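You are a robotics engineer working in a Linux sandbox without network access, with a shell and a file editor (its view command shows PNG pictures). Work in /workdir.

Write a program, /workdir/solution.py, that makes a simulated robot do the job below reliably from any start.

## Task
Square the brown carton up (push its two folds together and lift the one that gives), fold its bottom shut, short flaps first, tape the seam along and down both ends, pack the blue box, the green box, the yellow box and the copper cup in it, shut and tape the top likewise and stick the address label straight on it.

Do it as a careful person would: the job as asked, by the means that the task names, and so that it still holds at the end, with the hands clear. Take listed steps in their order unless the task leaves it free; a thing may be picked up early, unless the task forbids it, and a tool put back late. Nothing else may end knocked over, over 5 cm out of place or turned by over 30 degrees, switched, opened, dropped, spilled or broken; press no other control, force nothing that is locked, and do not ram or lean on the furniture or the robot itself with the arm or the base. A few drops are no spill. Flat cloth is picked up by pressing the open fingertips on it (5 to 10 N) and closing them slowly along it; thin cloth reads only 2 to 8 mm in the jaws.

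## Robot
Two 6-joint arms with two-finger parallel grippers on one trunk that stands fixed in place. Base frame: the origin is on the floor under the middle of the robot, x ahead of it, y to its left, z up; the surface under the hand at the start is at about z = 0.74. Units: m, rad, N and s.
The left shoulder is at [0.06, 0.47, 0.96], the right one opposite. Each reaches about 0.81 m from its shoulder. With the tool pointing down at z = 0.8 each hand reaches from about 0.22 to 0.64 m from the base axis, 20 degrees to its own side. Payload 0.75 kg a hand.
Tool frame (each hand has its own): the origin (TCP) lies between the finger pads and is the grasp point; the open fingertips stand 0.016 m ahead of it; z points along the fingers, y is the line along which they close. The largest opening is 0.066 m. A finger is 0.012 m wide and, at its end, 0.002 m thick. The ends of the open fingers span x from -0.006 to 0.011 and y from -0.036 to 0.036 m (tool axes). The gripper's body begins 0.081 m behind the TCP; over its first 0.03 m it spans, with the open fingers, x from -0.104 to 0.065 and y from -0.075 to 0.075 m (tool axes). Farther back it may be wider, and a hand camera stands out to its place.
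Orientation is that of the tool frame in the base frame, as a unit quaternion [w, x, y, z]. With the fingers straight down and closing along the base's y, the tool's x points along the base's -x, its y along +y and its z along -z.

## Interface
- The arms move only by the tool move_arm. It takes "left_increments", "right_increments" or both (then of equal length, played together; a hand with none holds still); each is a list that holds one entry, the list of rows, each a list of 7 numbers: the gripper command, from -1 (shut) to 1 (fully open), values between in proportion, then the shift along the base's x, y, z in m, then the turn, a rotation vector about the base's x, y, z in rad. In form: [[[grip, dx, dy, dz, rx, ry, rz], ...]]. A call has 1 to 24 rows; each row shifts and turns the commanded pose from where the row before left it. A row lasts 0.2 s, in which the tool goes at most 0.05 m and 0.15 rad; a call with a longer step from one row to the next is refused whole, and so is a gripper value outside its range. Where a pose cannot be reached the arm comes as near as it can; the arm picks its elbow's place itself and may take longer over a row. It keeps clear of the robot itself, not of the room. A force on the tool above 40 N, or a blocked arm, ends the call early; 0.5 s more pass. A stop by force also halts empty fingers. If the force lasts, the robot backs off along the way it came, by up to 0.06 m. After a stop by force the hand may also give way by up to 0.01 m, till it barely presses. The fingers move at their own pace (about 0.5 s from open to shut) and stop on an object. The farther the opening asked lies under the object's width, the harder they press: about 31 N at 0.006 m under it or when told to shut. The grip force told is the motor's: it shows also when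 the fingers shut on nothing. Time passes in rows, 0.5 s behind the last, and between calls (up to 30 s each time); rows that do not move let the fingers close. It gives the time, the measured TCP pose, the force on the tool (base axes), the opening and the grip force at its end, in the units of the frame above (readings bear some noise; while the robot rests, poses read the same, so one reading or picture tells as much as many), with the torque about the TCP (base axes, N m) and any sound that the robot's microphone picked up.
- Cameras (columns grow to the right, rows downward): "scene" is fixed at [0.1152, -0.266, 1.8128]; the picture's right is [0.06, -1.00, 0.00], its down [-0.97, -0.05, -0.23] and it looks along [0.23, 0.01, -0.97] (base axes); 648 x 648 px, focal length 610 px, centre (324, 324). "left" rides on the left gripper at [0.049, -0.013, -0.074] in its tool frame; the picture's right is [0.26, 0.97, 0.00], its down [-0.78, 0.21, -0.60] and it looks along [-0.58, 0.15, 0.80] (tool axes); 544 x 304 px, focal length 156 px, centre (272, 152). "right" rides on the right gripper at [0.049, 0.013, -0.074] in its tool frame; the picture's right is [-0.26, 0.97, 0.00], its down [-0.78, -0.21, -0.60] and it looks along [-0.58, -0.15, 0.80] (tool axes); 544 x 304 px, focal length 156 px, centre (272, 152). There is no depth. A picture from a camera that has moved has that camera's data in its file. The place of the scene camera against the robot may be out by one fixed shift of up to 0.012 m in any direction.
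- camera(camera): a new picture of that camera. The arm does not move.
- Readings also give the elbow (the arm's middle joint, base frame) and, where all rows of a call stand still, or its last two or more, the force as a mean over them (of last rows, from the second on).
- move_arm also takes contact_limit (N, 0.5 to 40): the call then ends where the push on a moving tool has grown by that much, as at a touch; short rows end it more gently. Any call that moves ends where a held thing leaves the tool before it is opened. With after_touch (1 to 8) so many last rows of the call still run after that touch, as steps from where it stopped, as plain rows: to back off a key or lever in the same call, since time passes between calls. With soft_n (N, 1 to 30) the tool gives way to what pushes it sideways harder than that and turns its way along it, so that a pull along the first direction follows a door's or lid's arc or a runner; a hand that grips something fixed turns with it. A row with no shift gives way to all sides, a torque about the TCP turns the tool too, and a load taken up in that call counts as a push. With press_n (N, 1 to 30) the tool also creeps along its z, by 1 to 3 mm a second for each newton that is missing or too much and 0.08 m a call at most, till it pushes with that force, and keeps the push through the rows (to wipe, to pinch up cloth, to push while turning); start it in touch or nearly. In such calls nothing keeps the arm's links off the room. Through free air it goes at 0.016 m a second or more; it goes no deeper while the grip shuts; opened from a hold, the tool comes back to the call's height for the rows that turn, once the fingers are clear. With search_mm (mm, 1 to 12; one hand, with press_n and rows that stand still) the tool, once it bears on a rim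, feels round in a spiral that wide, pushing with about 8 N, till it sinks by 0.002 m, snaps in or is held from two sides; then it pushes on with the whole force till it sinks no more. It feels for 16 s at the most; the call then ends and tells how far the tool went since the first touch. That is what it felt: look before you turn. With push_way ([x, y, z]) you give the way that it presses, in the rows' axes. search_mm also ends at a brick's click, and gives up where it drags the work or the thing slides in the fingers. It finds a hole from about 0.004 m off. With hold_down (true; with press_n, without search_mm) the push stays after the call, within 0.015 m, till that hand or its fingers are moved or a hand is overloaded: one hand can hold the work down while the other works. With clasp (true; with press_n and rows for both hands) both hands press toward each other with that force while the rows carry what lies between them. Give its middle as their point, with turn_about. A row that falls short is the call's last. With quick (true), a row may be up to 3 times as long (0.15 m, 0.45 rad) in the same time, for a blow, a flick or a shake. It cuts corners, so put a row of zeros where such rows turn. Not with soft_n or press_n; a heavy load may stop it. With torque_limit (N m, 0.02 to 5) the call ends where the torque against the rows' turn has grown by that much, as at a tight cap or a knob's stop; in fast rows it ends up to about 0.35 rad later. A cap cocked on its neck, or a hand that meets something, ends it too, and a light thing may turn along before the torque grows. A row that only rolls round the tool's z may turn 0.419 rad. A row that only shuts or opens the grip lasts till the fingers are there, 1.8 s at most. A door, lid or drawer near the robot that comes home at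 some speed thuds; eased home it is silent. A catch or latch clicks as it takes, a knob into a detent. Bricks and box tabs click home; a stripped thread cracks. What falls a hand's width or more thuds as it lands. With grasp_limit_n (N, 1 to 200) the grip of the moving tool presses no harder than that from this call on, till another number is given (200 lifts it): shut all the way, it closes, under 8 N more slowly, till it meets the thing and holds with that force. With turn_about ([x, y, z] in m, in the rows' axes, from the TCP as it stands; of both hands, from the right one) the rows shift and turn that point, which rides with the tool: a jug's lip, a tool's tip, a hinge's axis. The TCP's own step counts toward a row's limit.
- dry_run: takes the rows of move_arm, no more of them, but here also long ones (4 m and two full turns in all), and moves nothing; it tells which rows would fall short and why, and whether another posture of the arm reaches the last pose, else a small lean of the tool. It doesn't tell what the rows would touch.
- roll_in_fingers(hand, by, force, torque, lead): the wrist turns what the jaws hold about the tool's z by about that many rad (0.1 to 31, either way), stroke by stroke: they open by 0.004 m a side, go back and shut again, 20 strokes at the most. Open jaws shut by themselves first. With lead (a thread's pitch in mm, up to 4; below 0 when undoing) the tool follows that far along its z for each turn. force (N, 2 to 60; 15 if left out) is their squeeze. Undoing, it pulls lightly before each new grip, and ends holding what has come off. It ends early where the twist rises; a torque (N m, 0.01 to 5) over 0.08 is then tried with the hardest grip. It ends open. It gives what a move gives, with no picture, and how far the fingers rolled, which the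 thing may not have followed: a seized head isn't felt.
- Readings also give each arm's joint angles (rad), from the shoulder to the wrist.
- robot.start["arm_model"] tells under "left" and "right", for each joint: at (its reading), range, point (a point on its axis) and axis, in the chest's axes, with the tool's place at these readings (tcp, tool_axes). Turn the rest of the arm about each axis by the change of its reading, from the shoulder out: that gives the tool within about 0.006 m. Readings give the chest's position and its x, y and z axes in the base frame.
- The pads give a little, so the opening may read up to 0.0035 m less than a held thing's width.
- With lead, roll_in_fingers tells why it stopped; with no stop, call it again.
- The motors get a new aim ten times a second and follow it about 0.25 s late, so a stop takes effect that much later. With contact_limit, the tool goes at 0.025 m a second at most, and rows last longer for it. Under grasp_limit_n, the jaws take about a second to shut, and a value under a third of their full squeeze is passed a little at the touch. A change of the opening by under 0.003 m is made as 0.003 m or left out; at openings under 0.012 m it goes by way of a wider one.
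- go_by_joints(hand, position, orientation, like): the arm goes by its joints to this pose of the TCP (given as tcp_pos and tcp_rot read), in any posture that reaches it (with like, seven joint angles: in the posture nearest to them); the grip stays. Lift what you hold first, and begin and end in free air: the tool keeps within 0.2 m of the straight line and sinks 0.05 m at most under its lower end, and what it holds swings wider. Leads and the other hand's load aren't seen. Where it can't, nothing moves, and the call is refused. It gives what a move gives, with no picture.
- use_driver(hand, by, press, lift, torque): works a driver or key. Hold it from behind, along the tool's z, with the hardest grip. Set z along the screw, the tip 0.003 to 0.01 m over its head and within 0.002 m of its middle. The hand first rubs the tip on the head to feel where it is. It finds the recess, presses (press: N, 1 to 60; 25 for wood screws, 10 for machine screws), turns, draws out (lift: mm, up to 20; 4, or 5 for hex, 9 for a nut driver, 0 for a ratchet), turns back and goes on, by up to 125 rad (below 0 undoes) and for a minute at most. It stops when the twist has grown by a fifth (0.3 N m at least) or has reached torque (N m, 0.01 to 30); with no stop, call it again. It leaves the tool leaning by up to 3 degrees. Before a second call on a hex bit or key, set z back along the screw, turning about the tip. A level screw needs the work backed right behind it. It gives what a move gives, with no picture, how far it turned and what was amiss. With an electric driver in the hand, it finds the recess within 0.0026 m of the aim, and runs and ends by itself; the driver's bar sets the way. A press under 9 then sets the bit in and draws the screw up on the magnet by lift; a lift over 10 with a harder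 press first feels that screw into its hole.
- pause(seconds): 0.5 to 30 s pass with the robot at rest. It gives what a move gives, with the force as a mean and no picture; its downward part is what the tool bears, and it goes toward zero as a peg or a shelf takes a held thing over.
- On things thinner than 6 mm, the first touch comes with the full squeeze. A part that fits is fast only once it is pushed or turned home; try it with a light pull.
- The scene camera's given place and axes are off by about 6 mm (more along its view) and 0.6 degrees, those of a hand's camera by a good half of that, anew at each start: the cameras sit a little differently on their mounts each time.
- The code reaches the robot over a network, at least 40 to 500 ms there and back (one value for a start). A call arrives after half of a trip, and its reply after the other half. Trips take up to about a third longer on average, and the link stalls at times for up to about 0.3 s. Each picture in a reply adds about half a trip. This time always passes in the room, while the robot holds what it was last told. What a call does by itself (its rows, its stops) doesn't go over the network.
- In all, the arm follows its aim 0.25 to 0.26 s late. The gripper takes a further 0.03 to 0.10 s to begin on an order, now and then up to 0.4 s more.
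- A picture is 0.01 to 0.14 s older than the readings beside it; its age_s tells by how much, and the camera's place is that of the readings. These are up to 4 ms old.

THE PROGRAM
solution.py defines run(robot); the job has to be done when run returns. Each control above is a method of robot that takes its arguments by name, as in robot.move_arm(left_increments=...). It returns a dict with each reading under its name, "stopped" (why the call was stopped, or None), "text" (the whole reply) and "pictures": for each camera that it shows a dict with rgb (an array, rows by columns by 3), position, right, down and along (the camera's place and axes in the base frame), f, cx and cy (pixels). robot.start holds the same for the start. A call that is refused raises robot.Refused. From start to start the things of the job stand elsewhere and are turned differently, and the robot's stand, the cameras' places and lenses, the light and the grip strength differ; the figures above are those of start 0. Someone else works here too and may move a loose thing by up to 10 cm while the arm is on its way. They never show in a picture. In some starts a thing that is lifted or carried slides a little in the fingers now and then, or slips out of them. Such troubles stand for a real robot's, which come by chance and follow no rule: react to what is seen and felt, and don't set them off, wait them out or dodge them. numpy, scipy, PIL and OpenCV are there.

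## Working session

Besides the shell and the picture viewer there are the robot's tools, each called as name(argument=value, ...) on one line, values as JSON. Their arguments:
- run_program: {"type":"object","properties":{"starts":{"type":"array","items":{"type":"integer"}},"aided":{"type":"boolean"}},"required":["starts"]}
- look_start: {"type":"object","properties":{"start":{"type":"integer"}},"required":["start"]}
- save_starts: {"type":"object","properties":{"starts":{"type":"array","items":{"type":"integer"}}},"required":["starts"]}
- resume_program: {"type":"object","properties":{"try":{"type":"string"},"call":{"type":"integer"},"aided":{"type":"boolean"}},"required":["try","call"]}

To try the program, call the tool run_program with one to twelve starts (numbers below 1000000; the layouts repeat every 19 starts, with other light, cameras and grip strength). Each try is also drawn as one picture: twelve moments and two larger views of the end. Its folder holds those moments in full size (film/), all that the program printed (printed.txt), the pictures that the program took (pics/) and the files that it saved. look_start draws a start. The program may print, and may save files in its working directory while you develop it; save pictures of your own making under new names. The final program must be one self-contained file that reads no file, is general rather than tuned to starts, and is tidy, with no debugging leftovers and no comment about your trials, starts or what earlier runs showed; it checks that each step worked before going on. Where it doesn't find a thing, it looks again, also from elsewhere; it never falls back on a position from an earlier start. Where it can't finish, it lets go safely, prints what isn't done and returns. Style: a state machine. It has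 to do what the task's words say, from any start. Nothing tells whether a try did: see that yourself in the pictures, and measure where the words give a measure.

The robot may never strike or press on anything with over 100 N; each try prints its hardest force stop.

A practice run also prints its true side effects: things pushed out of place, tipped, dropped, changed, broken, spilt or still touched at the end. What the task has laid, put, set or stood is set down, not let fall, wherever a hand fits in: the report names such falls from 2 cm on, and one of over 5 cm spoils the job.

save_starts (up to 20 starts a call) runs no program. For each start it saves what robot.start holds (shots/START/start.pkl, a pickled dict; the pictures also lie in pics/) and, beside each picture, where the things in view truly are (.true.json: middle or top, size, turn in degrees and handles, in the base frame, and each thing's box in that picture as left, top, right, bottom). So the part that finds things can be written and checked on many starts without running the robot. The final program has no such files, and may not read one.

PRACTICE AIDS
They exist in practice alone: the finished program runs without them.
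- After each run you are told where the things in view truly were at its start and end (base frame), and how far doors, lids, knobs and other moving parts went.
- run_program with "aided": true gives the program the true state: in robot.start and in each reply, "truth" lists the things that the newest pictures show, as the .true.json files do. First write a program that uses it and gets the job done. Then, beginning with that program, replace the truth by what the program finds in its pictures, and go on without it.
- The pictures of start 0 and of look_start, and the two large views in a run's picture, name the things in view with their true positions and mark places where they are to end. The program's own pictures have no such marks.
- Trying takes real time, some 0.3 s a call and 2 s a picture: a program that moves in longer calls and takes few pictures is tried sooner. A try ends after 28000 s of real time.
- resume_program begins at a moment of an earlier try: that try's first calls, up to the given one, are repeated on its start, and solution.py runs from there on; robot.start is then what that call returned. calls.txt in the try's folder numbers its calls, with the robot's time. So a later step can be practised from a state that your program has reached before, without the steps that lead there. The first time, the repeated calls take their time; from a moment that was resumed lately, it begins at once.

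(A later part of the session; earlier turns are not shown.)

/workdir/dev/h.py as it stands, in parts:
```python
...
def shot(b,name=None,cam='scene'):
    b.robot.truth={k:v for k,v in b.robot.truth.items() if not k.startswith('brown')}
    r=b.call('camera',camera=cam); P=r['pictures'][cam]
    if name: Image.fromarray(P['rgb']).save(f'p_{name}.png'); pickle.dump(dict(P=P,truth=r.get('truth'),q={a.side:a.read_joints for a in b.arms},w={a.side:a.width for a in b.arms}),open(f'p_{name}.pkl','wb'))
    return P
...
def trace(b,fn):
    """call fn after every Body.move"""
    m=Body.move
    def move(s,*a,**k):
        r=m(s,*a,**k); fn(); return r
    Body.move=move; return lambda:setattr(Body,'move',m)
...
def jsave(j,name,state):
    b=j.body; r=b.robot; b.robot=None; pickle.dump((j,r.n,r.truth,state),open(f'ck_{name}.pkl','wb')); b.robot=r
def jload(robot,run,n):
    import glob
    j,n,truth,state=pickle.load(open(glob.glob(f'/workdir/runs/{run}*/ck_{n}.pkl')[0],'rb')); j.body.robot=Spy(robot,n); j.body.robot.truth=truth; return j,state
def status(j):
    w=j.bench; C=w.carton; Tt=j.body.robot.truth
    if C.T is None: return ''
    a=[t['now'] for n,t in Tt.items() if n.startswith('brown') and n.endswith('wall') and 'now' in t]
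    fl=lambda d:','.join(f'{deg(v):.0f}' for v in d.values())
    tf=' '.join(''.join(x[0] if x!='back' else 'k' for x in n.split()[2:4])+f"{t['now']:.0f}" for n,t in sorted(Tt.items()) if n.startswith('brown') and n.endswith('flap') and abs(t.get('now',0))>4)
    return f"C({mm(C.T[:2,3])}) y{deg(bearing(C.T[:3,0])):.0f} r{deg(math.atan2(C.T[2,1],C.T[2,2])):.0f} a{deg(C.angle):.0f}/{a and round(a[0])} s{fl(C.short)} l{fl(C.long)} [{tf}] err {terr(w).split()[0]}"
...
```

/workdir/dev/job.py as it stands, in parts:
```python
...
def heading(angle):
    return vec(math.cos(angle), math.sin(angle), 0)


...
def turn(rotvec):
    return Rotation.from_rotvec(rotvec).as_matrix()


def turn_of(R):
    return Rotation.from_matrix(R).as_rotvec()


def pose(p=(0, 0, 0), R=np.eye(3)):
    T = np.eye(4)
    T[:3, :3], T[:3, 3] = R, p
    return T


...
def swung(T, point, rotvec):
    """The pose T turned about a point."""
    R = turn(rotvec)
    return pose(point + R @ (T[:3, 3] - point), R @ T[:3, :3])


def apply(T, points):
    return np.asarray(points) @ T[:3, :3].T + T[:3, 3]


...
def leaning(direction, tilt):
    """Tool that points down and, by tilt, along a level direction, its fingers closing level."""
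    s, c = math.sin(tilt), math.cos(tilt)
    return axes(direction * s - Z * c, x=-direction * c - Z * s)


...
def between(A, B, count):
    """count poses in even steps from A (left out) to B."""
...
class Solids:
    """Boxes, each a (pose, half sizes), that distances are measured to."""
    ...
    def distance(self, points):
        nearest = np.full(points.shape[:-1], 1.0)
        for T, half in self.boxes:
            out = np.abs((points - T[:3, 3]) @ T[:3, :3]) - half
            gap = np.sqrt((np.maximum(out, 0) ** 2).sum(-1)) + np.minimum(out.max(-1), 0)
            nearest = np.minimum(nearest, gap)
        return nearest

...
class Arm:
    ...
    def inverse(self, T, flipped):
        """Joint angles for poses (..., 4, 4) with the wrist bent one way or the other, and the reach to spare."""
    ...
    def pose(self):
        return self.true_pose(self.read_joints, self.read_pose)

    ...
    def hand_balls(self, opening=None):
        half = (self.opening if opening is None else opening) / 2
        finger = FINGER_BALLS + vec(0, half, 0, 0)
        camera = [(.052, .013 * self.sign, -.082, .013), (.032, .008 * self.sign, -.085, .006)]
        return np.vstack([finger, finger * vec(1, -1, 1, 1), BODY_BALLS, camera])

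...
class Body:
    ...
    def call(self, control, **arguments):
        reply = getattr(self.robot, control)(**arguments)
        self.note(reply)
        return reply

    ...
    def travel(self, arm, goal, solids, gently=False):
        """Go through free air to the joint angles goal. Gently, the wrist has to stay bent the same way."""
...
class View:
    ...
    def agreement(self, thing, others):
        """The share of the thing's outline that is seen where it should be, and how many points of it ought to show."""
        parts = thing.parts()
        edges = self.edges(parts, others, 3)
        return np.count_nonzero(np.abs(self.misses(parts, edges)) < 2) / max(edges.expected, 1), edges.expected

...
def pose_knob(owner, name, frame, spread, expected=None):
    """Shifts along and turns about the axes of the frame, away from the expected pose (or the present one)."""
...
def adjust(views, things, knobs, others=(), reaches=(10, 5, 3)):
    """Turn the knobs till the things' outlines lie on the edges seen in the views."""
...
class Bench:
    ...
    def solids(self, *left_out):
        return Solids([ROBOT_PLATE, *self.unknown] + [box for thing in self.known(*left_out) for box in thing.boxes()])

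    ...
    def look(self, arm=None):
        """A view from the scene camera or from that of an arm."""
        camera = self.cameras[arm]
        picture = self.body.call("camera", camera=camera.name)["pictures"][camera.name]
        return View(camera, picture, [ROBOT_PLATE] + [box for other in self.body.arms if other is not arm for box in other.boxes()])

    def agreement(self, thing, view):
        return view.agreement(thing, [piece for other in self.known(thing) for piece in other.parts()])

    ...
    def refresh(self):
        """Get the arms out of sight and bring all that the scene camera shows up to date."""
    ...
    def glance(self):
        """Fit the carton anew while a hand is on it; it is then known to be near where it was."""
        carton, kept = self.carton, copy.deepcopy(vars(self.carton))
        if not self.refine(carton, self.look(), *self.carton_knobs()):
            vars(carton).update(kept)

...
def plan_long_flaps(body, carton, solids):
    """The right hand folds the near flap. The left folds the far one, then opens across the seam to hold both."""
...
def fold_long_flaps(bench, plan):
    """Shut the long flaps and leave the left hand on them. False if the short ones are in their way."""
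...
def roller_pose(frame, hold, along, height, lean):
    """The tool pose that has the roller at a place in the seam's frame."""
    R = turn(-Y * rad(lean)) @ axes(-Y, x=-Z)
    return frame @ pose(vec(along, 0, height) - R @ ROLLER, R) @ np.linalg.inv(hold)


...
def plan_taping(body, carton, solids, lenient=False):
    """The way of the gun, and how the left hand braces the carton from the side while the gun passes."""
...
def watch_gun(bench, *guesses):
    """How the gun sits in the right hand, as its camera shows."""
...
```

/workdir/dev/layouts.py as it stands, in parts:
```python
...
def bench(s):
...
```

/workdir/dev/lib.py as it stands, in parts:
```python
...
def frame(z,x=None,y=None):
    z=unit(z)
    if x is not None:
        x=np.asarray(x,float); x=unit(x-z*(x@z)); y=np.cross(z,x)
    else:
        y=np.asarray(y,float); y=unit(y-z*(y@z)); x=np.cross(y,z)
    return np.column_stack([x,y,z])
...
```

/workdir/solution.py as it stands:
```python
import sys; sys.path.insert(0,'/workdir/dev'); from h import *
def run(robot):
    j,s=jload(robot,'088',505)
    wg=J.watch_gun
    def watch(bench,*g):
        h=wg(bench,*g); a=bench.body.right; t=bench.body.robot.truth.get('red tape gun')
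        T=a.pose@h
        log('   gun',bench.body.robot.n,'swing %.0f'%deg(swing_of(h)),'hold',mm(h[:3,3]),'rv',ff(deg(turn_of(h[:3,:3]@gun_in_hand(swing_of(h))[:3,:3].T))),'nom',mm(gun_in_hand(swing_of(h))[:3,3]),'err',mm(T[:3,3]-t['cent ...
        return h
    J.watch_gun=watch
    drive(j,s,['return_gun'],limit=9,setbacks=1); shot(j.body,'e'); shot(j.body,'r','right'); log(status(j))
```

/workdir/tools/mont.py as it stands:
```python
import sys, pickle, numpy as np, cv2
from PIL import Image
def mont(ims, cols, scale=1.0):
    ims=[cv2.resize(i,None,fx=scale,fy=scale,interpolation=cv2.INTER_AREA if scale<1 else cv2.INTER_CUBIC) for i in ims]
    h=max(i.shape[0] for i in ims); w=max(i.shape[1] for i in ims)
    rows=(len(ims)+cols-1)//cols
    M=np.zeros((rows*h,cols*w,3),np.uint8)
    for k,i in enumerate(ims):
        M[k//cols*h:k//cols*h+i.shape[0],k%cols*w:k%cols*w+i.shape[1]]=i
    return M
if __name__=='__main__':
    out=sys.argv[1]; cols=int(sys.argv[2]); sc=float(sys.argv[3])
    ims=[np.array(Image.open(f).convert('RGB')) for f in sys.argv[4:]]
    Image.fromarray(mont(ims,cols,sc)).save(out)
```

View /workdir/view/a.png

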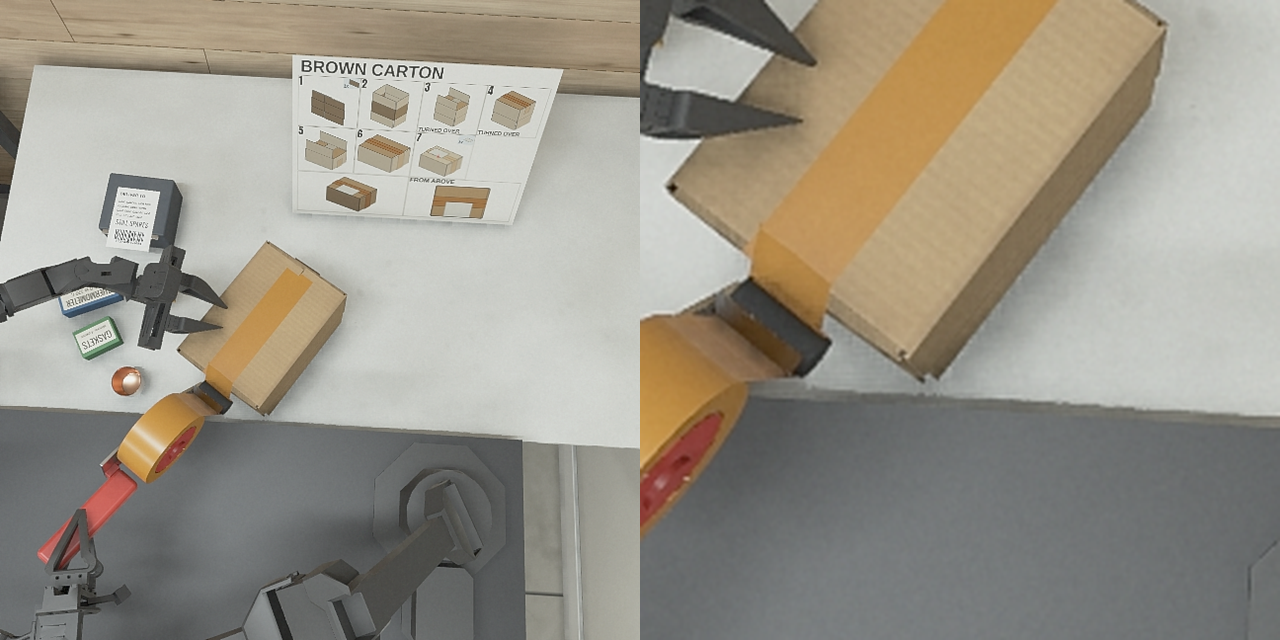

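```bash
cd /workdir; for r in 057 058; do cat runs/${r}*/solution.py | cut -c1-260; cat runs/${r}*/log.txt | cut -c1-200 | head -32; done; grep -n "def gun_at" -A12 dev/lib.py
```

```text
import sys; sys.path.insert(0,'/workdir/dev')
from lib import *
def run(robot):
    b=Bot(robot,ck='/workdir/runs/053_start6/ck_a.pkl')
    see(b); b.pic('right'); C,u,n=ccentre(b); t=-u; GT=gun_in_tool(b)
    def P(uu,z,lam,dl=0):
        p,R=gun_at(C+u*uu+Z*z,t,lam,GT); return p,rot(n,rad(dl))@R
    def L(tag,pic=False):
        see(b,tag if pic else None); b.pic('right'); C2,u2,_=ccentre(b); b.log(b.n,tag,roller(b,C2,u2)[12:],'M %.2f'%(V(*b.last['right_moment'])@n),'w',mm([b.w('right')]),'C',mm(C2[:2]))
    by(b,left=-Z*.004)
    mv(b,right=[P(.14,.87,-20),P(.14,.9,-20)],v=.004,fix=2); L('free')
    for dl in (3,5,7,9,11,13):
        mv(b,right=[P(.14,.9,-20),P(.14,.86,-20),P(.124,.87,-20),P(.124,.875,-20,dl)],v=.008,wv=.05); L(f'w{dl}')
        mv(b,right=P(.124,.905,-20,dl),v=.004); L(f' up')
        if 'rip' in snd(b): break
    b.ck('b')
331 free  141.8,3.2,902.7 lean -20 side -0 F 3,-1,-8   M -0.09 w 21.6 C 358.5,-221.9
334 w3  124.8,2.5,881.9 lean -20 side 1 F -1,-0,-9   M -0.78 w 21.6 C 358.5,-221.9
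337  up  122.4,5.0,919.0 lean -20 side 2 F -7,2,-10   M -0.43 w 21.6 C 358.5,-221.9
340 w5  125.4,-0.4,889.0 lean -20 side 2 F -5,-1,-10   M -0.93 w 21.9 C 357.6,-220.8
343  up  118.4,3.2,925.2 lean -21 side 2 F -11,1,-10   M -0.41 w 21.9 C 357.6,-220.8
346 w7  124.4,3.5,891.2 lean -20 side 3 F -10,-0,-10   M -1.08 w 22.2 C 357.6,-220.8
349  up  119.6,5.6,924.8 lean -21 side 3 F -11,0,-10   M -0.54 w 22.2 C 357.6,-220.8
352 w9  126.9,3.2,888.8 lean -19 side 3 F -9,0,-9   M -1.17 w 22.5 C 357.6,-220.8
355  up  118.0,9.3,924.1 lean -21 side 4 F -9,-0,-12   M -0.62 w 22.5 C 357.6,-221.8
    356 ['heard: rip']
358 w11  126.4,8.6,887.9 lean -20 side 4 F -8,-2,-10  heard: rip M -1.55 w 22.8 C 356.6,-221.8
    359 ['heard: rip']
361  up  119.1,12.6,923.4 lean -21 side 4 F -7,1,-8  heard: rip M -1.10 w 22.8 C 356.6,-221.8
CK b 361
import sys; sys.path.insert(0,'/workdir/dev')
from lib import *
def run(robot):
    b=Bot(robot,ck='/workdir/runs/057_start6/ck_b.pkl')
    see(b); b.pic('right'); C,u,n=ccentre(b); t=-u; GT=gun_in_tool(b)
    P=lambda uu,z,lam,nn=0:gun_at(C+u*uu+n*nn+Z*z,t,lam,GT)
    def L(tag,pic=False):
        see(b,tag if pic else None); b.pic('right'); C2,u2,_=ccentre(b); b.log(b.n,tag,roller(b,C2,u2)[12:][:160],'M %.2f'%(V(*b.last['right_moment'])@n),'w',mm([b.w('right')]),ang(b,'front bottom flap')[-5:])
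    def M(uu,z,lam,nn,tag='',**k):
        mv(b,right=P(uu,z,lam,nn),v=.004,wv=.05,**k); L(f'{tag} {uu} {z} {lam}')
    p,R=nom(b,'right'); mv(b,right=(p,rot(n,rad(-11))@R),wv=.04); L('relax'); GT=gun_in_tool(b)
    M(.125,.945,-15,0); M(.088,.942,-5,0,fix=2); press(b,-u*.02,-Z,12); L('p12',1)
    M(.068,.945,-5,0,fix=1); M(.04,.942,-5,0,fix=1); press(b,-u*.02,-Z,9); L('p9',1); b.ck('a')
    M(.02,.95,-25,0,fix=1); M(.03,.97,-45,0); M(.03,1.0,-45,0); M(.05,.96,-5,-.03,'lane2')
    M(.05,.94,-5,-.03,fix=2); press(b,u*.04,-Z,12); L('back'); M(.09,.97,-5,-.03)
    mv(b,right=P(.2,.97,-8,-.05)); see(b,'s'); b.ck('b')
366 relax  126.1,9.8,908.1 lean -20 side 2 F 14,-2,1   M 0.13 w 21.6 =84.0
369  0.125 0.945 -15  129.6,5.7,950.1 lean -14 side 1 F -2,0,-10   M -0.11 w 21.6 =84.0
374  0.088 0.942 -5  85.7,2.6,944.6 lean -5 side 1 F 12,2,4   M 0.13 w 21.6 =84.0
376 p12 c[0.298, -0.271, 0.863] yaw-50.0 tilt89 fbf=90 kbf=90 kw=90 lbf=90 ltf=-0 lw=90 rbf=90 rw=90
377 p12  62.7,3.3,929.2 lean -6 side 2 F 8,0,12  heard: rip M 0.44 w 21.6 =90.3
381  0.068 0.945 -5  62.0,-3.5,950.8 lean -6 side -1 F -8,-2,-12   M -0.12 w 21.6 =90.3
385  0.04 0.942 -5  35.0,-0.4,948.4 lean -6 side -0 F 10,3,3   M 0.12 w 21.6 =90.3
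387 p9 c[0.298, -0.271, 0.863] yaw-50.0 tilt89 fbf=90 kbf=90 kw=90 lbf=90 ltf=-0 lw=90 rbf=90 rw=90
388 p9  12.1,3.6,929.6 lean -6 side 1 F 8,1,10  heard: rip M 0.40 w 21.6 =90.3
CK a 388
392  0.02 0.95 -25  15.5,-5.6,954.2 lean -27 side -1 F -10,0,-10   M -0.32 w 21.6 =90.2
395  0.03 0.97 -45  28.2,-1.8,967.4 lean -45 side -1 F -8,2,-8   M -0.48 w 21.6 =90.2
398  0.03 1.0 -45  28.4,-0.1,998.2 lean -46 side -1 F -13,4,-10   M -0.52 w 21.6 =90.2
402 lane2 0.05 0.96 -5  46.7,-28.4,959.3 lean -7 side -2 F 9,1,4   M 0.20 w 21.6 =90.1
407  0.05 0.94 -5  44.8,-31.3,944.4 lean -6 side -0 F 9,3,3   M 0.08 w 21.6 =90.1
410 back  52.1,-30.3,929.7 lean -12 side 1 F -2,1,10   M 1.14 w 22.8 =90.1
413  0.09 0.97 -5  96.6,-32.4,960.4 lean -5 side -1 F -8,-1,-12   M -0.00 w 21.9 =90.1
    414 ['heard: snap']
415 s c[0.298, -0.271, 0.863] yaw-50.0 tilt89 fbf=90 kbf=90 kw=90 lbf=90 ltf=-0 lw=90 rbf=90 rw=90
CK b 415
306:def gun_at(Pr,t,lam,GT):
307-    lam=rad(lam); a=-Z*math.cos(lam)-t*math.sin(lam); s=-t*math.cos(lam)+Z*math.sin(lam)
308-    R=np.column_stack([a,s,np.cross(a,s)])@GT[0].T
309-    return Pr-R@GT[1],R
310-def roller(b,C,u):
311-    GT=gun_in_tool(b); p,R=b.pose('right'); r=p+R@GT[1]-C; A=R@GT[0]; n=np.cross(Z,u)
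312-    return f'roller u,n,z {mm((r@u,r@n,r[2]))} lean {deg(math.asin(A[:,0]@u)):.0f} side {deg(math.asin(A[:,0]@n)):.0f} F {ff(b.F("right"))} {snd(b)[:100]}'
313-CAMR={'left':V(.26,.97,0),'right':V(-.26,.97,0)}
314-def look_q(b,h,eye,target):
315-    """joint vector that puts the camera at eye looking at target"""
316-    c=frame(CAMZ[h],x=CAMR[h]); out=[]
317-    for a in range(0,360,15):
318-        R=frame(target-eye,x=V(.3,.2,1))@rot(Z,rad(a))@c.T; p=eye-R@CAMP[h]
```

```bash
cd /workdir; cat > solution.py <<'E'
import sys; sys.path.insert(0,'/workdir/dev'); from h import *
def run(robot):
    j,s=jload(robot,'090',532); bench=j.bench; body=j.body; left,right=body.arms; hold=j.gun_hold
    bench.glance(); frame=bench.carton.seam_frame; log(status(j))
    def at(*places): return [roller_pose(frame, hold, *place) for place in places]
    def L(tag,pic=False):
        h=watch_gun(bench,hold); G=np.linalg.inv(frame)@right.pose@h
        log(body.robot.n,tag,'roller',mm(apply(G,ROLLER)),'lean %.0f side %.0f'%(deg(math.asin(G[0,0])),deg(math.asin(G[1,0]))),'M %.2f'%(right.moment@frame[:3,1]),'w',mm([right.width]))
        if pic: shot(body,tag,'right')
    body.travel(right, right.inverse(at(UP_THE_WALL[0])[0], False)[0], bench.solids(), gently=True)
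    hold = watch_gun(bench, hold); preload=rad(11)
    low, high = (swung(T, T[:3, 3], frame[:3, 1] * preload) for T in at((ON_WALL, *UP_THE_WALL[1][1:]), UP_THE_WALL[2]))
    body.go({right: at(UP_THE_WALL[1])}, pace=0.01, fix=2, within=0.002); L('a'); jsave(j,body.robot.n,'tape')
    body.go({right: low}, pace=0.004, spin=0.04); L('b',1)
    body.go({right: high}, pace=0.004, spin=0.04); L('c',1)
    body.go({right: at(UP_THE_WALL[2])}, spin=0.04); L('d',1)
    for i,T in enumerate(between(right.aim,at(ONTO_THE_TOP[0])[0],4)):
        body.go({right: T}, pace=0.005, spin=0.05); L(f'e{i}',i%2)
    for p in ((.15,.07,-10),):
        body.go({right: at(p)}, pace=0.005, spin=0.05); L(f'f',1)
    for y in (0.0,-0.2):
      for z in (0.95,1.1):
        T=pose((0.1,y,z),leaning(X,rad(75))); r=body.call('dry_run',right_increments=[[body.row(right,T[:3,3]-right.told[:3,3],turn_of(T[:3,:3]@right.told[:3,:3].T))]]); log(r['text'][:400])
E
```

```text
(no output)
```

resume_program(try="090_start0", call=532, aided=true)

```text
start 0: the program ran to its end; ended at 649 s after 32 calls; force stops 0; side effects: spares carton back bottom is still touched; spares carton front bottom is still touched; spares tape gun is still touched; picture: runs/091_start0/film.png
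truly, at the start (base frame, m): brown carton middle [0.371, -0.263, 0.742], turned -81.0 degrees; blue box middle [0.393, 0.156, 0.756], turned 113.0 degrees; brown carton inside top [0.327, -0.271, 0.818], turned -81.0 degrees; green box middle [0.287, -0.033, 0.754], turned 15.0 degrees; yellow box middle [0.393, -0.022, 0.752], turned 109.0 degrees; copper cup middle [0.239, 0.062, 0.761], turned 165.0 degrees; address label middle [0.525, 0.078, 0.815], turned -94.0 degrees; brown carton back wall middle [0.395, -0.411, 0.751], turned to 178.0 degrees (shut 90.0, open 0.0); brown carton back bottom flap middle [0.308, -0.426, 0.751], turned to 0.0 degrees (shut 90.0, open 0.0); brown carton back top flap middle [0.483, -0.396, 0.751], turned to 0.0 degrees (shut 90.0, open 0.0); red tape gun middle [0.397, -0.602, 0.769], turned 6.0 degrees; brown carton front bottom flap middle [0.283, -0.278, 0.742], turned to 0.0 degrees (shut 90.0, open 0.0); label feeder middle [0.551, 0.076, 0.777], turned -94.0 degrees; brown carton front top flap middle [0.458, -0.249, 0.742], turned to 0.0 degrees (shut 90.0, open 0.0); brown carton left wall middle [0.365, -0.229, 0.748], turned to 2.0 degrees (shut 90.0, open 0.0); brown carton left bottom flap middle [0.281, -0.243, 0.748], turned to 0.0 degrees (shut 90.0, open 0.0)
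truly, at the end (base frame, m): brown carton middle [0.282, -0.252, 0.866], turned -34.0 degrees; blue box middle [0.393, 0.156, 0.756], turned 113.0 degrees; brown carton inside top [0.325, -0.188, 0.911], turned -34.0 degrees; green box middle [0.317, 0.132, 0.754], turned 120.0 degrees; yellow box middle [0.413, 0.034, 0.752], turned 90.0 degrees; copper cup middle [0.239, 0.062, 0.761], turned 165.0 degrees; address label middle [0.525, 0.078, 0.815], turned -94.0 degrees; brown carton left bottom flap middle [0.262, -0.145, 0.913], turned to 90.0 degrees (shut 90.0, open 0.0); brown carton back bottom flap middle [0.342, -0.153, 0.917], turned to 90.3 degrees (shut 90.0, open 0.0); brown carton left wall middle [0.23, -0.124, 0.866], turned to 91.9 degrees (shut 90.0, open 0.0); brown carton front bottom flap middle [0.304, -0.22, 0.916], turned to 90.3 degrees (shut 90.0, open 0.0); brown carton back wall middle [0.364, -0.121, 0.866], turned to 88.1 degrees (shut 90.0, open 0.0); red tape gun middle [0.524, -0.306, 1.098], turned 142.0 degrees; brown carton right bottom flap middle [0.383, -0.229, 0.913], turned to 90.0 degrees (shut 90.0, open 0.0); brown carton left top flap middle [0.23, -0.124, 0.781], turned to 0.0 degrees (shut 90.0, open 0.0); brown carton right wall middle [0.416, -0.249, 0.866], turned to 91.9 degrees (shut 90.0, open 0.0)
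truly, parts that move: brown carton back wall turns from 90 (shut) to 0 (open) degrees: 178 at the start, 88.1 to 178 on the way, 88.1 at the end; brown carton back bottom flap turns from 90 (shut) to 0 (open) degrees: 0 at the start, 0 to 90.3 on the way, 90.3 at the end; brown carton back top flap turns from 90 (shut) to 0 (open) degrees: 0 at the start, 0 to 0 on the way, 0 at the end; brown carton front bottom flap turns from 90 (shut) to 0 (open) degrees: 0 at the start, 0 to 90.3 on the way, 90.3 at the end; brown carton front top flap turns from 90 (shut) to 0 (open) degrees: 0 at the start, 0 to 7.7 on the way, 7.7 at the end; brown carton left wall turns from 90 (shut) to 0 (open) degrees: 2 at the start, 2 to 91.9 on the way, 91.9 at the end; brown carton left bottom flap turns from 90 (shut) to 0 (open) degrees: 0 at the start, 0 to 90 on the way, 90 at the end; brown carton right bottom flap turns from 90 (shut) to 0 (open) degrees: 90 at the start, 90 to 90 on the way, 90 at the end
```

```bash
cd /workdir; cd $(ls -d runs/*|tail -1); pwd; cat log.txt; python3 /workdir/tools/mont.py /workdir/view/a.png 2 1.2 p_b.png p_c.png p_d.png p_e1.png p_e3.png p_f.png
```

```text
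/workdir/runs/091_start0
C(325,-184) y-33 r0 a92/92 s90,90,0,0 l90,90,-1,2 [kb90 fb90 ft8 lb90 rb90] err cart(-3,3;-0)
538 a roller 133,-4,-39 lean -25 side -1 M -0.35 w 22
    539 ['heard: rip']
540 b roller 122,-39,-29 lean -28 side -9 M -1.39 w 23
    542 ['heard: rip']
543 c roller 121,-42,6 lean -29 side -11 M -1.22 w 23
546 d roller 134,-1,-29 lean -24 side -1 M 0.04 w 22
549 e0 roller 135,3,-21 lean -23 side -0 M 0.07 w 22
551 e1 roller 133,2,-15 lean -22 side -1 M -0.20 w 22
554 e2 roller 135,5,-5 lean -20 side 0 M -0.13 w 22
556 e3 roller 138,4,5 lean -18 side -0 M -0.18 w 22
559 f roller 157,9,49 lean -10 side 1 M -0.07 w 22
right hand would fall short: row 1 (row 1: the arm would meet the other arm; short by 0.184 m and 0.349 rad; another posture of the arm reaches the last pose)
every row is in reach
every row is in reach
every row is in reach
```

View /workdir/view/a.png

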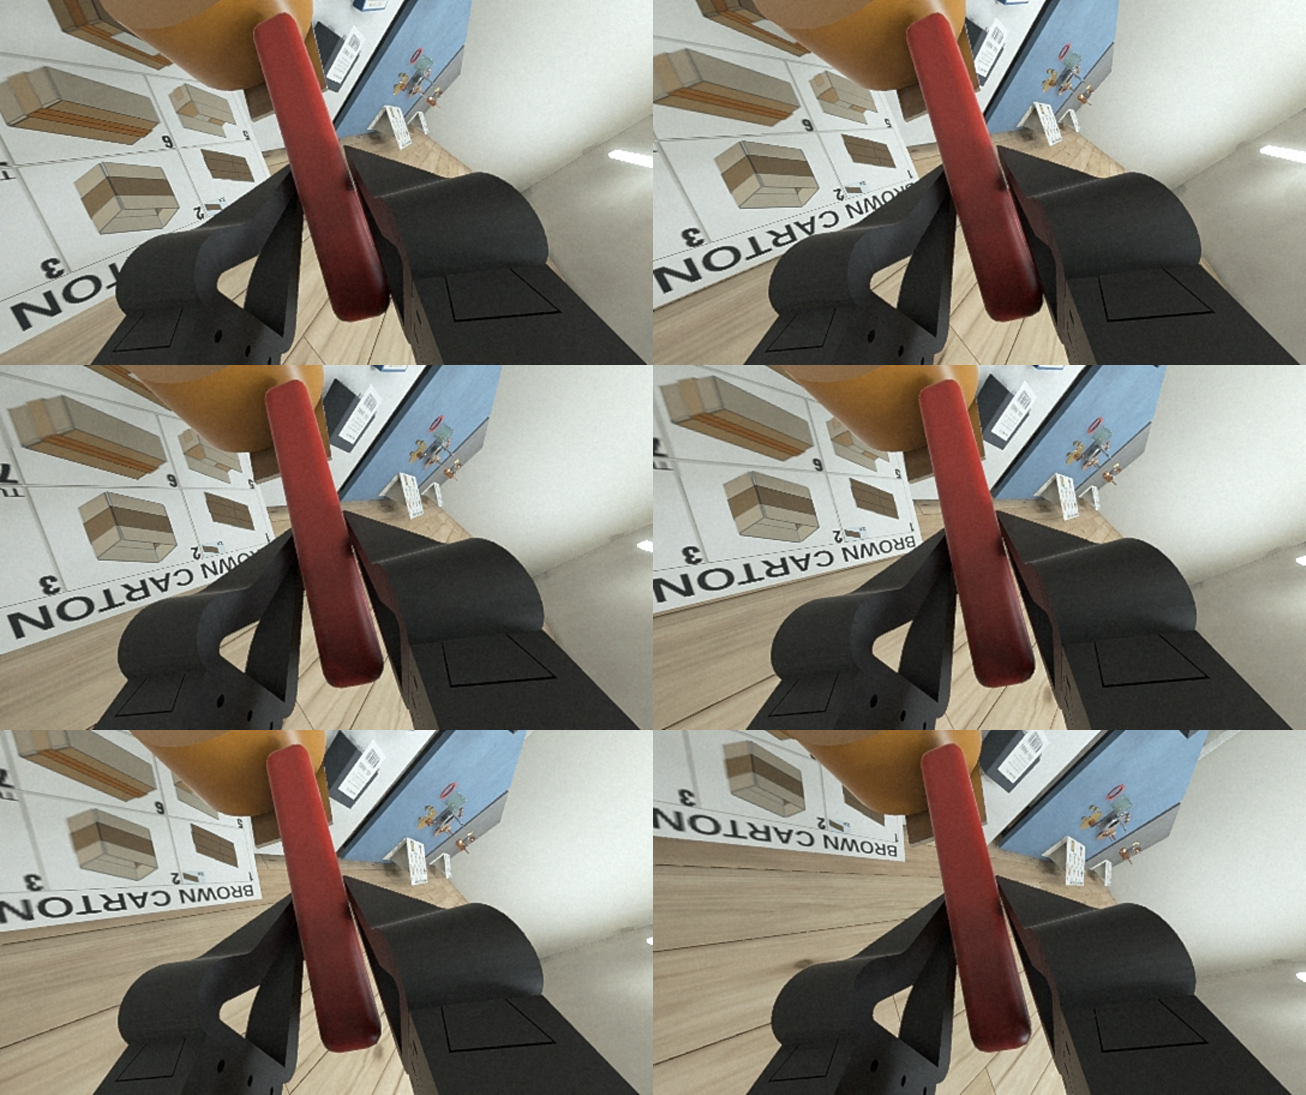

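```bash
cd /workdir; for f in runs/0{44,45,46,47,48,49,50,51,52,53,54,55,56,59,60,61}*/log.txt; do if grep -q snap $f; then echo "== $f"; grep -v '^[0-9]* [a-z0-9]* c\[' $f | grep -B4 -A2 -m1 snap | cut -c1-170; fi; done; sed -n '/^53[5-9]\|^54[01]/p' runs/090_start0/calls.txt | cut -c1-150
```

```text
== runs/050_start6/log.txt
442 u-0.13z0.925 roller u,n,z -137.8,25.3,921.6 lean 18 side 7 F -2,-14,-13   e 0.7,-1.9,-1.0 C 317.9,-194.7
443 SHORT right hand out of reach, approached as far as the arm can: row 19 (row 19: the arm is stretched; short by 0.005 m and 0.017 rad)
445 u-0.135z0.92 roller u,n,z -144.4,26.2,911.8 lean 37 side 7 F 1,-7,-5  right hand out of reach, approached as far as the arm can: row 19 (row 19: the arm is stretched;
448 u-0.125z0.9 roller u,n,z -135.5,23.7,879.0 lean 41 side 6 F -0,13,-2   e 0.6,2.7,-17.9 C 320.7,-198.8
    449 ['heard: snap']
451 u-0.11z0.9 roller u,n,z -132.0,21.2,876.8 lean 40 side 5 F -3,24,1  heard: snap e -5.3,6.1,-16.9 C 320.7,-199.8
454 u-0.11z0.88 roller u,n,z -132.0,21.6,857.6 lean 40 side 6 F -3,22,1   e -3.9,4.2,-15.8 C 320.7,-199.8
== runs/056_start6/log.txt
371 lane2 0.04 0.94 -8  40.1,-22.5,942.0 lean -9 side 4 F 1,1,-8   M 0.02 w 21.6 =83.6
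   t 464.3 
374 press5  65.3,-19.4,928.7 lean -14 side 7 F -2,2,7   M 1.13 w 22.5 =90.4
377  0.09 0.96 -8  102.2,-32.3,949.3 lean -7 side 2 F -7,-1,-12   M -0.01 w 21.6 =83.6
    378 ['heard: snap']
381 lane3 0.09 0.96 -8  102.4,67.7,947.7 lean -8 side 2 F -13,-3,-13   M -0.04 w 21.6 =83.6
386  0.09 0.938 -8  87.8,69.7,933.9 lean -9 side 2 F 11,2,1   M -0.02 w 21.6 =83.6
== runs/059_start6/log.txt
423  -0.14 0.945 60  -148.6,-7.7,949.3 lean 59 side 0 F 2,-14,-7   M 0.61 w 21.6 C 365.6,-213.8
427  -0.14 0.9 60  -144.9,-1.9,894.3 lean 59 side 0 F 1,1,-9   M 0.75 w 21.6 C 365.6,-213.8
432  -0.134 0.89 60  -136.7,-4.0,887.5 lean 59 side 0 F -3,20,-3   M 0.35 w 21.6 C 365.6,-213.8
CK c 432
435 wall  -127.2,5.2,849.3 lean 53 side 1 F -7,19,-4  heard: snap, rip M 1.03 w 22.8 C 372.9,-218.8
CK d 436
== runs/060_start6/log.txt
441  -0.15 0.86 50  -137.3,2.0,867.5 lean 51 side -0 F 2,-7,-7   M 0.56 w 22.8 C 372.9,-218.8
444  -0.17 0.88 30  -159.2,-0.9,882.1 lean 32 side -2 F -1,14,-0   M 0.22 w 22.8 C 372.9,-218.8
    445 ['heard: snap']
447  -0.17 0.97 20  -155.9,3.0,977.9 lean 22 side -1 F -2,-8,-12  heard: snap M 0.38 w 22.5 C 372.9,-218.8
451  -0.1 0.97 0  -78.5,-130.8,981.9 lean 3 side 1 F 2,6,4   M 0.06 w 22.5 C 372.9,-218.8
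== runs/061_start6/log.txt
450 cut -0.122 0.8578653910811017 54  -127.3,1.9,854.9 lean 53 side -1 F -4,19,-4   M 0.78 w 22.8 C 369.7,-218.8 -49.0
454 cut -0.122 0.8578653910811017 46  -126.1,2.7,855.4 lean 46 side -1 F -1,13,-5   M 0.57 w 22.8 C 369.7,-218.8 -49.0
458 cut -0.122 0.8578653910811017 38  -130.1,4.5,852.9 lean 37 side -0 F -1,15,-1   M 0.50 w 22.8 C 369.7,-218.8 -49.0
461  -0.15 0.8578653910811017 38  -153.1,5.1,862.3 lean 37 side 0 F 2,-12,-7   M 0.60 w 22.8 C 369.7,-218.8 -49.0
    462 ['heard: snap']
465  -0.17 0.97 20  -174.2,12.7,965.8 lean 20 side 0 F -1,-2,-10   M 0.31 w 22.5 C 369.7,-218.8 -49.0
469  -0.1 0.97 0  -93.8,-127.3,976.7 lean 2 side 1 F 2,6,3   M 0.02 w 22.2 C 369.7,-218.8 -49.0
535 627.5 s camera
536 630.9 s move_arm
537 631.7 s move_arm
538 634.9 s move_arm
539 636.6 s move_arm
540 639.6 s move_arm
541 639.7 s camera
```

```bash
cd /workdir; cat > solution.py <<'E'
import sys; sys.path.insert(0,'/workdir/dev'); from h import *
def run(robot):
    j,s=jload(robot,'090',532); bench=j.bench; body=j.body; left,right=body.arms; hold=j.gun_hold
    bench.glance(); frame=bench.carton.seam_frame
    def at(*places): return [roller_pose(frame, hold, *place) for place in places]
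    def L(tag,pic=False):
        v=bench.look(right); g=Gun(); g.T=right.pose@hold
        adjust([v],[g],[pose_knob(g,"T",right.pose,(0.008,0.002,0.008,0.1,0.1,0.1))],reaches=(16,8,4,3)); h=np.linalg.inv(right.pose)@g.T
        G=np.linalg.inv(frame)@g.T; G0=np.linalg.inv(frame)@right.pose@hold
        log(body.robot.n,tag,'roller',mm(apply(G,ROLLER)),'rigid',mm(apply(G0,ROLLER)),'rv',ff(deg(turn_of(h[:3,:3]@hold[:3,:3].T))),'ag %.2f'%v.agreement(g,[])[0],'M %.2f'%(right.moment@frame[:3,1]),'w',mm([right.width]))
        if pic: shot(body,tag,'left')
    body.travel(right, right.inverse(at(UP_THE_WALL[0])[0], False)[0], bench.solids(), gently=True)
    hold = watch_gun(bench, hold); preload=rad(11)
    low, high = (swung(T, T[:3, 3], frame[:3, 1] * preload) for T in at((ON_WALL, *UP_THE_WALL[1][1:]), UP_THE_WALL[2]))
    body.go({right: at(UP_THE_WALL[1])}, pace=0.01, fix=2, within=0.002)
    body.go({right: [low, high]}, pace=0.004, spin=0.04); L('c',1)
    body.go({right: at(UP_THE_WALL[2])}, spin=0.04); L('d',1)
    for i,T in enumerate(between(right.aim,at(ONTO_THE_TOP[0])[0],4)):
        body.go({right: T}, pace=0.005, spin=0.05); L(f'e{i}',i%2)
    for z in (.05,.07,.09,.11,.13):
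        body.go({right: at((.135,z,-10))}, pace=0.005, spin=0.05); L(f'f')
    for x,y,z in itertools.product((0.05,0,-0.05),(0.0,-0.15,-0.3),(1.0,1.1,1.2)):
        T=pose((x,y,z),leaning(heading(rad(10)),rad(77))@turn(Z*rad(-70))); r=body.call('dry_run',right_increments=[[body.row(right,T[:3,3]-right.told[:3,3],turn_of(T[:3,:3]@right.told[:3,:3].T))]])
        if 'body' in r['text']: log(x,y,z,r['text'][30:160])
E
```

```text
(no output)
```

resume_program(try="090_start0", call=532)

```text
start 0: the program ran to its end; ended at 655 s after 58 calls; force stops 0; side effects: spares carton back bottom is still touched; spares carton front bottom is still touched; spares tape gun is still touched; picture: runs/092_start0/film.png
truly, at the start (base frame, m): brown carton middle [0.371, -0.263, 0.742], turned -81.0 degrees; blue box middle [0.393, 0.156, 0.756], turned 113.0 degrees; brown carton inside top [0.327, -0.271, 0.818], turned -81.0 degrees; green box middle [0.287, -0.033, 0.754], turned 15.0 degrees; yellow box middle [0.393, -0.022, 0.752], turned 109.0 degrees; copper cup middle [0.239, 0.062, 0.761], turned 165.0 degrees; address label middle [0.525, 0.078, 0.815], turned -94.0 degrees; brown carton back wall middle [0.395, -0.411, 0.751], turned to 178.0 degrees (shut 90.0, open 0.0); brown carton back bottom flap middle [0.308, -0.426, 0.751], turned to 0.0 degrees (shut 90.0, open 0.0); brown carton back top flap middle [0.483, -0.396, 0.751], turned to 0.0 degrees (shut 90.0, open 0.0); red tape gun middle [0.397, -0.602, 0.769], turned 6.0 degrees; brown carton front bottom flap middle [0.283, -0.278, 0.742], turned to 0.0 degrees (shut 90.0, open 0.0); label feeder middle [0.551, 0.076, 0.777], turned -94.0 degrees; brown carton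 front top flap middle [0.458, -0.249, 0.742], turned to 0.0 degrees (shut 90.0, open 0.0); brown carton left wall middle [0.365, -0.229, 0.748], turned to 2.0 degrees (shut 90.0, open 0.0); brown carton left bottom flap middle [0.281, -0.243, 0.748], turned to 0.0 degrees (shut 90.0, open 0.0)
truly, at the end (base frame, m): brown carton middle [0.282, -0.252, 0.866], turned -34.0 degrees; blue box middle [0.393, 0.156, 0.756], turned 113.0 degrees; brown carton inside top [0.325, -0.188, 0.911], turned -34.0 degrees; green box middle [0.317, 0.132, 0.754], turned 120.0 degrees; yellow box middle [0.413, 0.034, 0.752], turned 90.0 degrees; copper cup middle [0.239, 0.062, 0.761], turned 165.0 degrees; address label middle [0.525, 0.078, 0.815], turned -94.0 degrees; brown carton left bottom flap middle [0.262, -0.145, 0.913], turned to 90.0 degrees (shut 90.0, open 0.0); brown carton back bottom flap middle [0.342, -0.153, 0.917], turned to 90.3 degrees (shut 90.0, open 0.0); brown carton left wall middle [0.23, -0.125, 0.866], turned to 91.9 degrees (shut 90.0, open 0.0); brown carton front bottom flap middle [0.303, -0.22, 0.916], turned to 90.3 degrees (shut 90.0, open 0.0); brown carton back wall middle [0.363, -0.122, 0.866], turned to 88.1 degrees (shut 90.0, open 0.0); red tape gun middle [0.508, -0.296, 1.176], turned 131.0 degrees; brown carton right bottom flap middle [0.383, -0.229, 0.913], turned to 90.0 degrees (shut 90.0, open 0.0); brown carton left top flap middle [0.23, -0.124, 0.781], turned to 0.0 degrees (shut 90.0, open 0.0); brown carton right wall middle [0.416, -0.249, 0.866], turned to 91.9 degrees (shut 90.0, open 0.0)
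truly, parts that move: brown carton back wall turns from 90 (shut) to 0 (open) degrees: 178 at the start, 88.1 to 178 on the way, 88.1 at the end; brown carton back bottom flap turns from 90 (shut) to 0 (open) degrees: 0 at the start, 0 to 90.3 on the way, 90.3 at the end; brown carton back top flap turns from 90 (shut) to 0 (open) degrees: 0 at the start, 0 to 0 on the way, 0 at the end; brown carton front bottom flap turns from 90 (shut) to 0 (open) degrees: 0 at the start, 0 to 90.3 on the way, 90.3 at the end; brown carton front top flap turns from 90 (shut) to 0 (open) degrees: 0 at the start, 0 to 0 on the way, 0 at the end; brown carton left wall turns from 90 (shut) to 0 (open) degrees: 2 at the start, 2 to 91.9 on the way, 91.9 at the end; brown carton left bottom flap turns from 90 (shut) to 0 (open) degrees: 0 at the start, 0 to 90 on the way, 90 at the end; brown carton right bottom flap turns from 90 (shut) to 0 (open) degrees: 90 at the start, 90 to 90 on the way, 90 at the end
```

```bash
cd /workdir; cd $(ls -d runs/*|tail -1); pwd; cat log.txt; python3 /workdir/tools/mont.py /workdir/view/a.png 2 1.2 p_c.png p_d.png p_e1.png p_e3.png
```

```text
/workdir/runs/092_start0
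    538 ['heard: rip, rip']
539 c roller 125,-10,-9 rigid 102,-5,10 rv 4,1,-7 ag 0.71 M -1.31 w 23
    541 ['heard: snap']
542 d roller 134,2,-31 rigid 123,-3,-21 rv 2,-1,-3 ag 0.65 M 0.06 w 22
545 e0 roller 134,4,-23 rigid 123,-2,-14 rv 2,-1,-3 ag 0.71 M -0.01 w 22
547 e1 roller 133,4,-15 rigid 122,-3,-6 rv 2,-2,-3 ag 0.68 M -0.04 w 22
550 e2 roller 134,5,-5 rigid 124,-2,3 rv 2,-2,-2 ag 0.70 M -0.16 w 22
552 e3 roller 136,5,5 rigid 126,-2,13 rv 2,-2,-2 ag 0.71 M 0.04 w 22
555 f roller 138,8,29 rigid 130,-2,35 rv 2,-3,-1 ag 0.75 M 0.17 w 22
557 f roller 141,11,61 rigid 133,-1,66 rv 2,-3,-1 ag 0.76 M -0.08 w 22
559 f roller 141,12,84 rigid 133,1,89 rv 2,-3,-1 ag 0.76 M -0.06 w 22
561 f roller 143,11,104 rigid 135,-0,109 rv 2,-3,-1 ag 0.75 M -0.19 w 22
563 f roller 141,13,125 rigid 134,2,130 rv 2,-3,-1 ag 0.75 M -0.12 w 22
0 0.0 1.0 ow 1 (row 1: the arm would meet the robot's body; short by 0.017 m and 0.035 rad; no clear posture reaches the last pose from here
0 0.0 1.1 ow 1 (row 1: the arm would meet the robot's body; short by 0.012 m and 0.017 rad; no clear posture reaches the last pose from here
0 0.0 1.2 ow 1 (row 1: the arm would meet the robot's body; short by 0.012 m and 0.035 rad; no clear posture reaches the last pose from here
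-0.05 0.0 1.0 ow 1 (row 1: the arm would meet the robot's body; short by 0.046 m and 0.087 rad; no clear posture reaches the last pose from here
-0.05 0.0 1.1 ow 1 (row 1: the arm would meet the robot's body; short by 0.041 m and 0.087 rad; no clear posture reaches the last pose from here
-0.05 0.0 1.2 ow 1 (row 1: the arm would meet the robot's body; short by 0.04 m and 0.087 rad; no clear posture reaches the last pose from here)
```

```bash
cd /workdir; cat > /tmp/t21.py <<'E'
import sys; sys.path.insert(0,'/workdir/dev'); from v import *
j=off('088',465); w=j.bench; b=j.body; C=w.carton
S=w.solids(C,*w.items); t0=time.time(); plan=plan_long_flaps(b,C,S); plan_taping(b,C,S); print(time.time()-t0)
F=C.seam_frame
for arm,ch in plan.items():
    side=1 if arm is b.left else -1; out=[]
    for T in ch.poses:
        hb=arm.hand_balls(0); P=apply(np.linalg.inv(F)@T,hb[:,:3]); ang=None
        for a in np.arange(100,-60,-1):
            fl=pose((0,side*LONG_HINGE[1],0),turn(X*side*rad(a)))@pose(Z*FLAP/2)
            if (Solids([(fl,vec(.108,CARD/2,FLAP/2))]).distance(P)-hb[:,3]).min()<0: ang=a; break
        out.append(ang)
    print(arm.side,ch.index,out)
E
python3 /tmp/t21.py; cat runs/088_start0/log.txt | tail -12 | cut -c1-200
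```

```text
0.09493112564086914
left 0 [None, np.int64(-20), np.int64(-3), np.int64(15), np.int64(35), np.int64(55), np.int64(70), np.int64(80), np.int64(90), np.int64(87)]
right 1 [None, np.int64(-24), np.int64(-9), np.int64(14), np.int64(33), np.int64(51), np.int64(66), np.int64(77), np.int64(88), np.int64(-4)]
362 square
    363 seen C(336,-204) y-90 r90 a93/93 s0,0,0,0 l0,0,-1,0 [] err cart(-3,2;0)
363 fold_short
    364 seen C(336,-204) y-89 r90 a93/93 s0,0,0,0 l0,0,-1,0 [] err cart(-3,2;1)
395 fold_short
    399 seen C(332,-170) y-91 r0 a89/90 s0,0,0,0 l-3,1,-2,3 [] err cart(-3,1;-0)
434 fold_long
    441 seen C(335,-164) y-89 r0 a88/87 s90,90,0,0 l-3,1,-1,1 [lb96 rb97] err cart(-4,1;-0)
465 fold_long
    469 seen C(334,-163) y-38 r0 a88/87 s90,90,0,0 l-2,-1,-1,2 [lb89 rb89] err cart(-3,2;0)
505 END fetch_gun cart(0,25;-5) labe(-0,4;0) tape(-2,2;-0) gree(-1,2;0) yell(-1,4;-0) blue(-1,5;0) copp(-2,3;24) leaf(-0,1;0)
C(334,-163) y-38 r0 a88/92 s90,90,0,0 l90,90,-1,2 [kb90 fb90 lb90 rb90] err cart(0,25;-5)
```

```bash
cd /workdir; cat > solution.py <<'E'
import sys; sys.path.insert(0,'/workdir/dev'); from h import *
def run(robot):
    j,s=jload(robot,'088',465); bench=j.bench; body=j.body
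    bench.refresh(); F=np.linalg.inv(bench.carton.seam_frame)
    def L():
        shot(body); T=body.robot.truth; c=T.get('brown carton inside'); 
        fl=' '.join(''.join(x[0] if x!='back' else 'k' for x in n.split()[2:4])+f"{t['now']:.0f}" for n,t in sorted(T.items()) if n.startswith('brown') and n.endswith('flap') and abs(t.get('now',0))>2)
        log(body.robot.n,c and (mm(apply(F,c.get('centre') or c.get('top'))),c['yaw']),fl,'L',mm(apply(F,body.left.tip)),'R',mm(apply(F,body.right.tip)))
    trace(body,L)
    fold_long_flaps(bench, plan_long_flaps(body, bench.carton, bench.solids(bench.carton, *bench.items)))
E
```

```text
(no output)
```

resume_program(try="088_start0", call=465, aided=true)

```text
start 0: the program ran to its end; ended at 579 s after 56 calls; force stops 0; side effects: spares carton back bottom is still touched; spares carton front bottom is still touched; picture: runs/093_start0/film.png
truly, at the start (base frame, m): brown carton middle [0.371, -0.263, 0.742], turned -81.0 degrees; blue box middle [0.393, 0.156, 0.756], turned 113.0 degrees; brown carton inside top [0.327, -0.271, 0.818], turned -81.0 degrees; green box middle [0.287, -0.033, 0.754], turned 15.0 degrees; yellow box middle [0.393, -0.022, 0.752], turned 109.0 degrees; copper cup middle [0.239, 0.062, 0.761], turned 165.0 degrees; address label middle [0.525, 0.078, 0.815], turned -94.0 degrees; brown carton back wall middle [0.395, -0.411, 0.751], turned to 178.0 degrees (shut 90.0, open 0.0); brown carton back bottom flap middle [0.308, -0.426, 0.751], turned to 0.0 degrees (shut 90.0, open 0.0); brown carton back top flap middle [0.483, -0.396, 0.751], turned to 0.0 degrees (shut 90.0, open 0.0); red tape gun middle [0.397, -0.602, 0.769], turned 6.0 degrees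; brown carton front bottom flap middle [0.283, -0.278, 0.742], turned to 0.0 degrees (shut 90.0, open 0.0); label feeder middle [0.551, 0.076, 0.777], turned -94.0 degrees; brown carton front top flap middle [0.458, -0.249, 0.742], turned to 0.0 degrees (shut 90.0, open 0.0); brown carton left wall middle [0.365, -0.229, 0.748], turned to 2.0 degrees (shut 90.0, open 0.0); brown carton left bottom flap middle [0.281, -0.243, 0.748], turned to 0.0 degrees (shut 90.0, open 0.0)
truly, at the end (base frame, m): brown carton middle [0.295, -0.243, 0.866], turned -30.0 degrees; blue box middle [0.393, 0.156, 0.756], turned 113.0 degrees; brown carton inside top [0.333, -0.176, 0.911], turned -30.0 degrees; green box middle [0.317, 0.132, 0.754], turned 120.0 degrees; yellow box middle [0.413, 0.034, 0.752], turned 90.0 degrees; copper cup middle [0.239, 0.062, 0.761], turned 165.0 degrees; address label middle [0.525, 0.078, 0.815], turned -94.0 degrees; brown carton left bottom flap middle [0.27, -0.139, 0.913], turned to 90.0 degrees (shut 90.0, open 0.0); brown carton back bottom flap middle [0.353, -0.143, 0.917], turned to 90.1 degrees (shut 90.0, open 0.0); brown carton left wall middle [0.237, -0.12, 0.866], turned to 89.8 degrees (shut 90.0, open 0.0); brown carton front bottom flap middle [0.314, -0.21, 0.917], turned to 90.3 degrees (shut 90.0, open 0.0); brown carton back wall middle [0.372, -0.11, 0.866], turned to 90.2 degrees (shut 90.0, open 0.0); brown carton right bottom flap middle [0.397, -0.213, 0.913], turned to 90.0 degrees (shut 90.0, open 0.0); brown carton left top flap middle [0.237, -0.12, 0.781], turned to 0.0 degrees (shut 90.0, open 0.0); brown carton front top flap middle [0.297, -0.24, 0.778], turned to 5.2 degrees (shut 90.0, open 0.0); brown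 carton right wall middle [0.431, -0.232, 0.866], turned to 89.8 degrees (shut 90.0, open 0.0)
truly, parts that move: brown carton back wall turns from 90 (shut) to 0 (open) degrees: 178 at the start, 86.9 to 178 on the way, 90.2 at the end; brown carton back bottom flap turns from 90 (shut) to 0 (open) degrees: 0 at the start, -6.3 to 90.3 on the way, 90.1 at the end; brown carton back top flap turns from 90 (shut) to 0 (open) degrees: 0 at the start, -2.1 to 1.6 on the way, -2.1 at the end; brown carton front bottom flap turns from 90 (shut) to 0 (open) degrees: 0 at the start, -1.2 to 90.3 on the way, 90.3 at the end; brown carton front top flap turns from 90 (shut) to 0 (open) degrees: 0 at the start, 0 to 5.2 on the way, 5.2 at the end; brown carton left wall turns from 90 (shut) to 0 (open) degrees: 2 at the start, 2 to 93.1 on the way, 89.8 at the end; brown carton left bottom flap turns from 90 (shut) to 0 (open) degrees: 0 at the start, 0 to 151.9 on the way, 90 at the end; brown carton right bottom flap turns from 90 (shut) to 0 (open) degrees: -0 at the start, -0 to 150.5 on the way, 90 at the end
```

```bash
cd /workdir; cd $(ls -d runs/*|tail -1); pwd; cat log.txt; tail -3 printed.txt
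```

```text
/workdir/runs/093_start0
477 ('0,1,-7', -38.0) lb89 rb89 L -60,114,104 R 128,-401,186
483 None lb89 rb89 L -58,113,105 R -39,-107,115
486 ('0,1,-7', -38.0) lb89 rb89 L -59,115,33 R -40,-106,41
489 None lb89 rb89 L -60,90,47 R -40,-90,48
492 None kb13 fb12 lb89 rb89 L -58,73,49 R -39,-69,49
495 None kb27 fb38 lb89 rb89 L -59,53,44 R -39,-52,42
498 ('6,-2,-7', -30.0) kb46 fb55 ft2 lb89 rb89 L -59,36,36 R -40,-35,34
501 ('6,-2,-7', -30.0) kb67 fb66 lb89 rb89 L -59,26,23 R -40,-27,25
504 ('6,-2,-7', -30.0) kb75 fb75 ft3 lb89 rb89 L -62,22,16 R -41,-25,16
507 ('7,-3,-7', -30.0) kb88 fb87 ft3 lb90 rb90 L -63,20,5 R -39,-25,6
509 ('7,-3,-7', -30.0) kb90 fb88 ft4 lb90 rb90 L -63,20,4 R -38,-26,4
511 ('7,-2,-7', -30.0) kb90 fb88 ft2 lb90 rb90 L -65,16,4 R -38,-26,4
513 ('7,-2,-7', -30.0) kb90 fb89 lb90 rb90 L -65,12,4 R -38,-26,3
515 ('6,-2,-7', -29.0) kb90 fb90 ft2 lb90 rb90 L -68,7,4 R -38,-27,2
518 ('6,-3,-7', -29.0) kb90 fb90 ft3 lb90 rb90 L -67,6,4 R -38,-27,2
521 None kb90 kt-2 fb90 lb90 rb90 L -67,-4,4 R -39,-88,52
```

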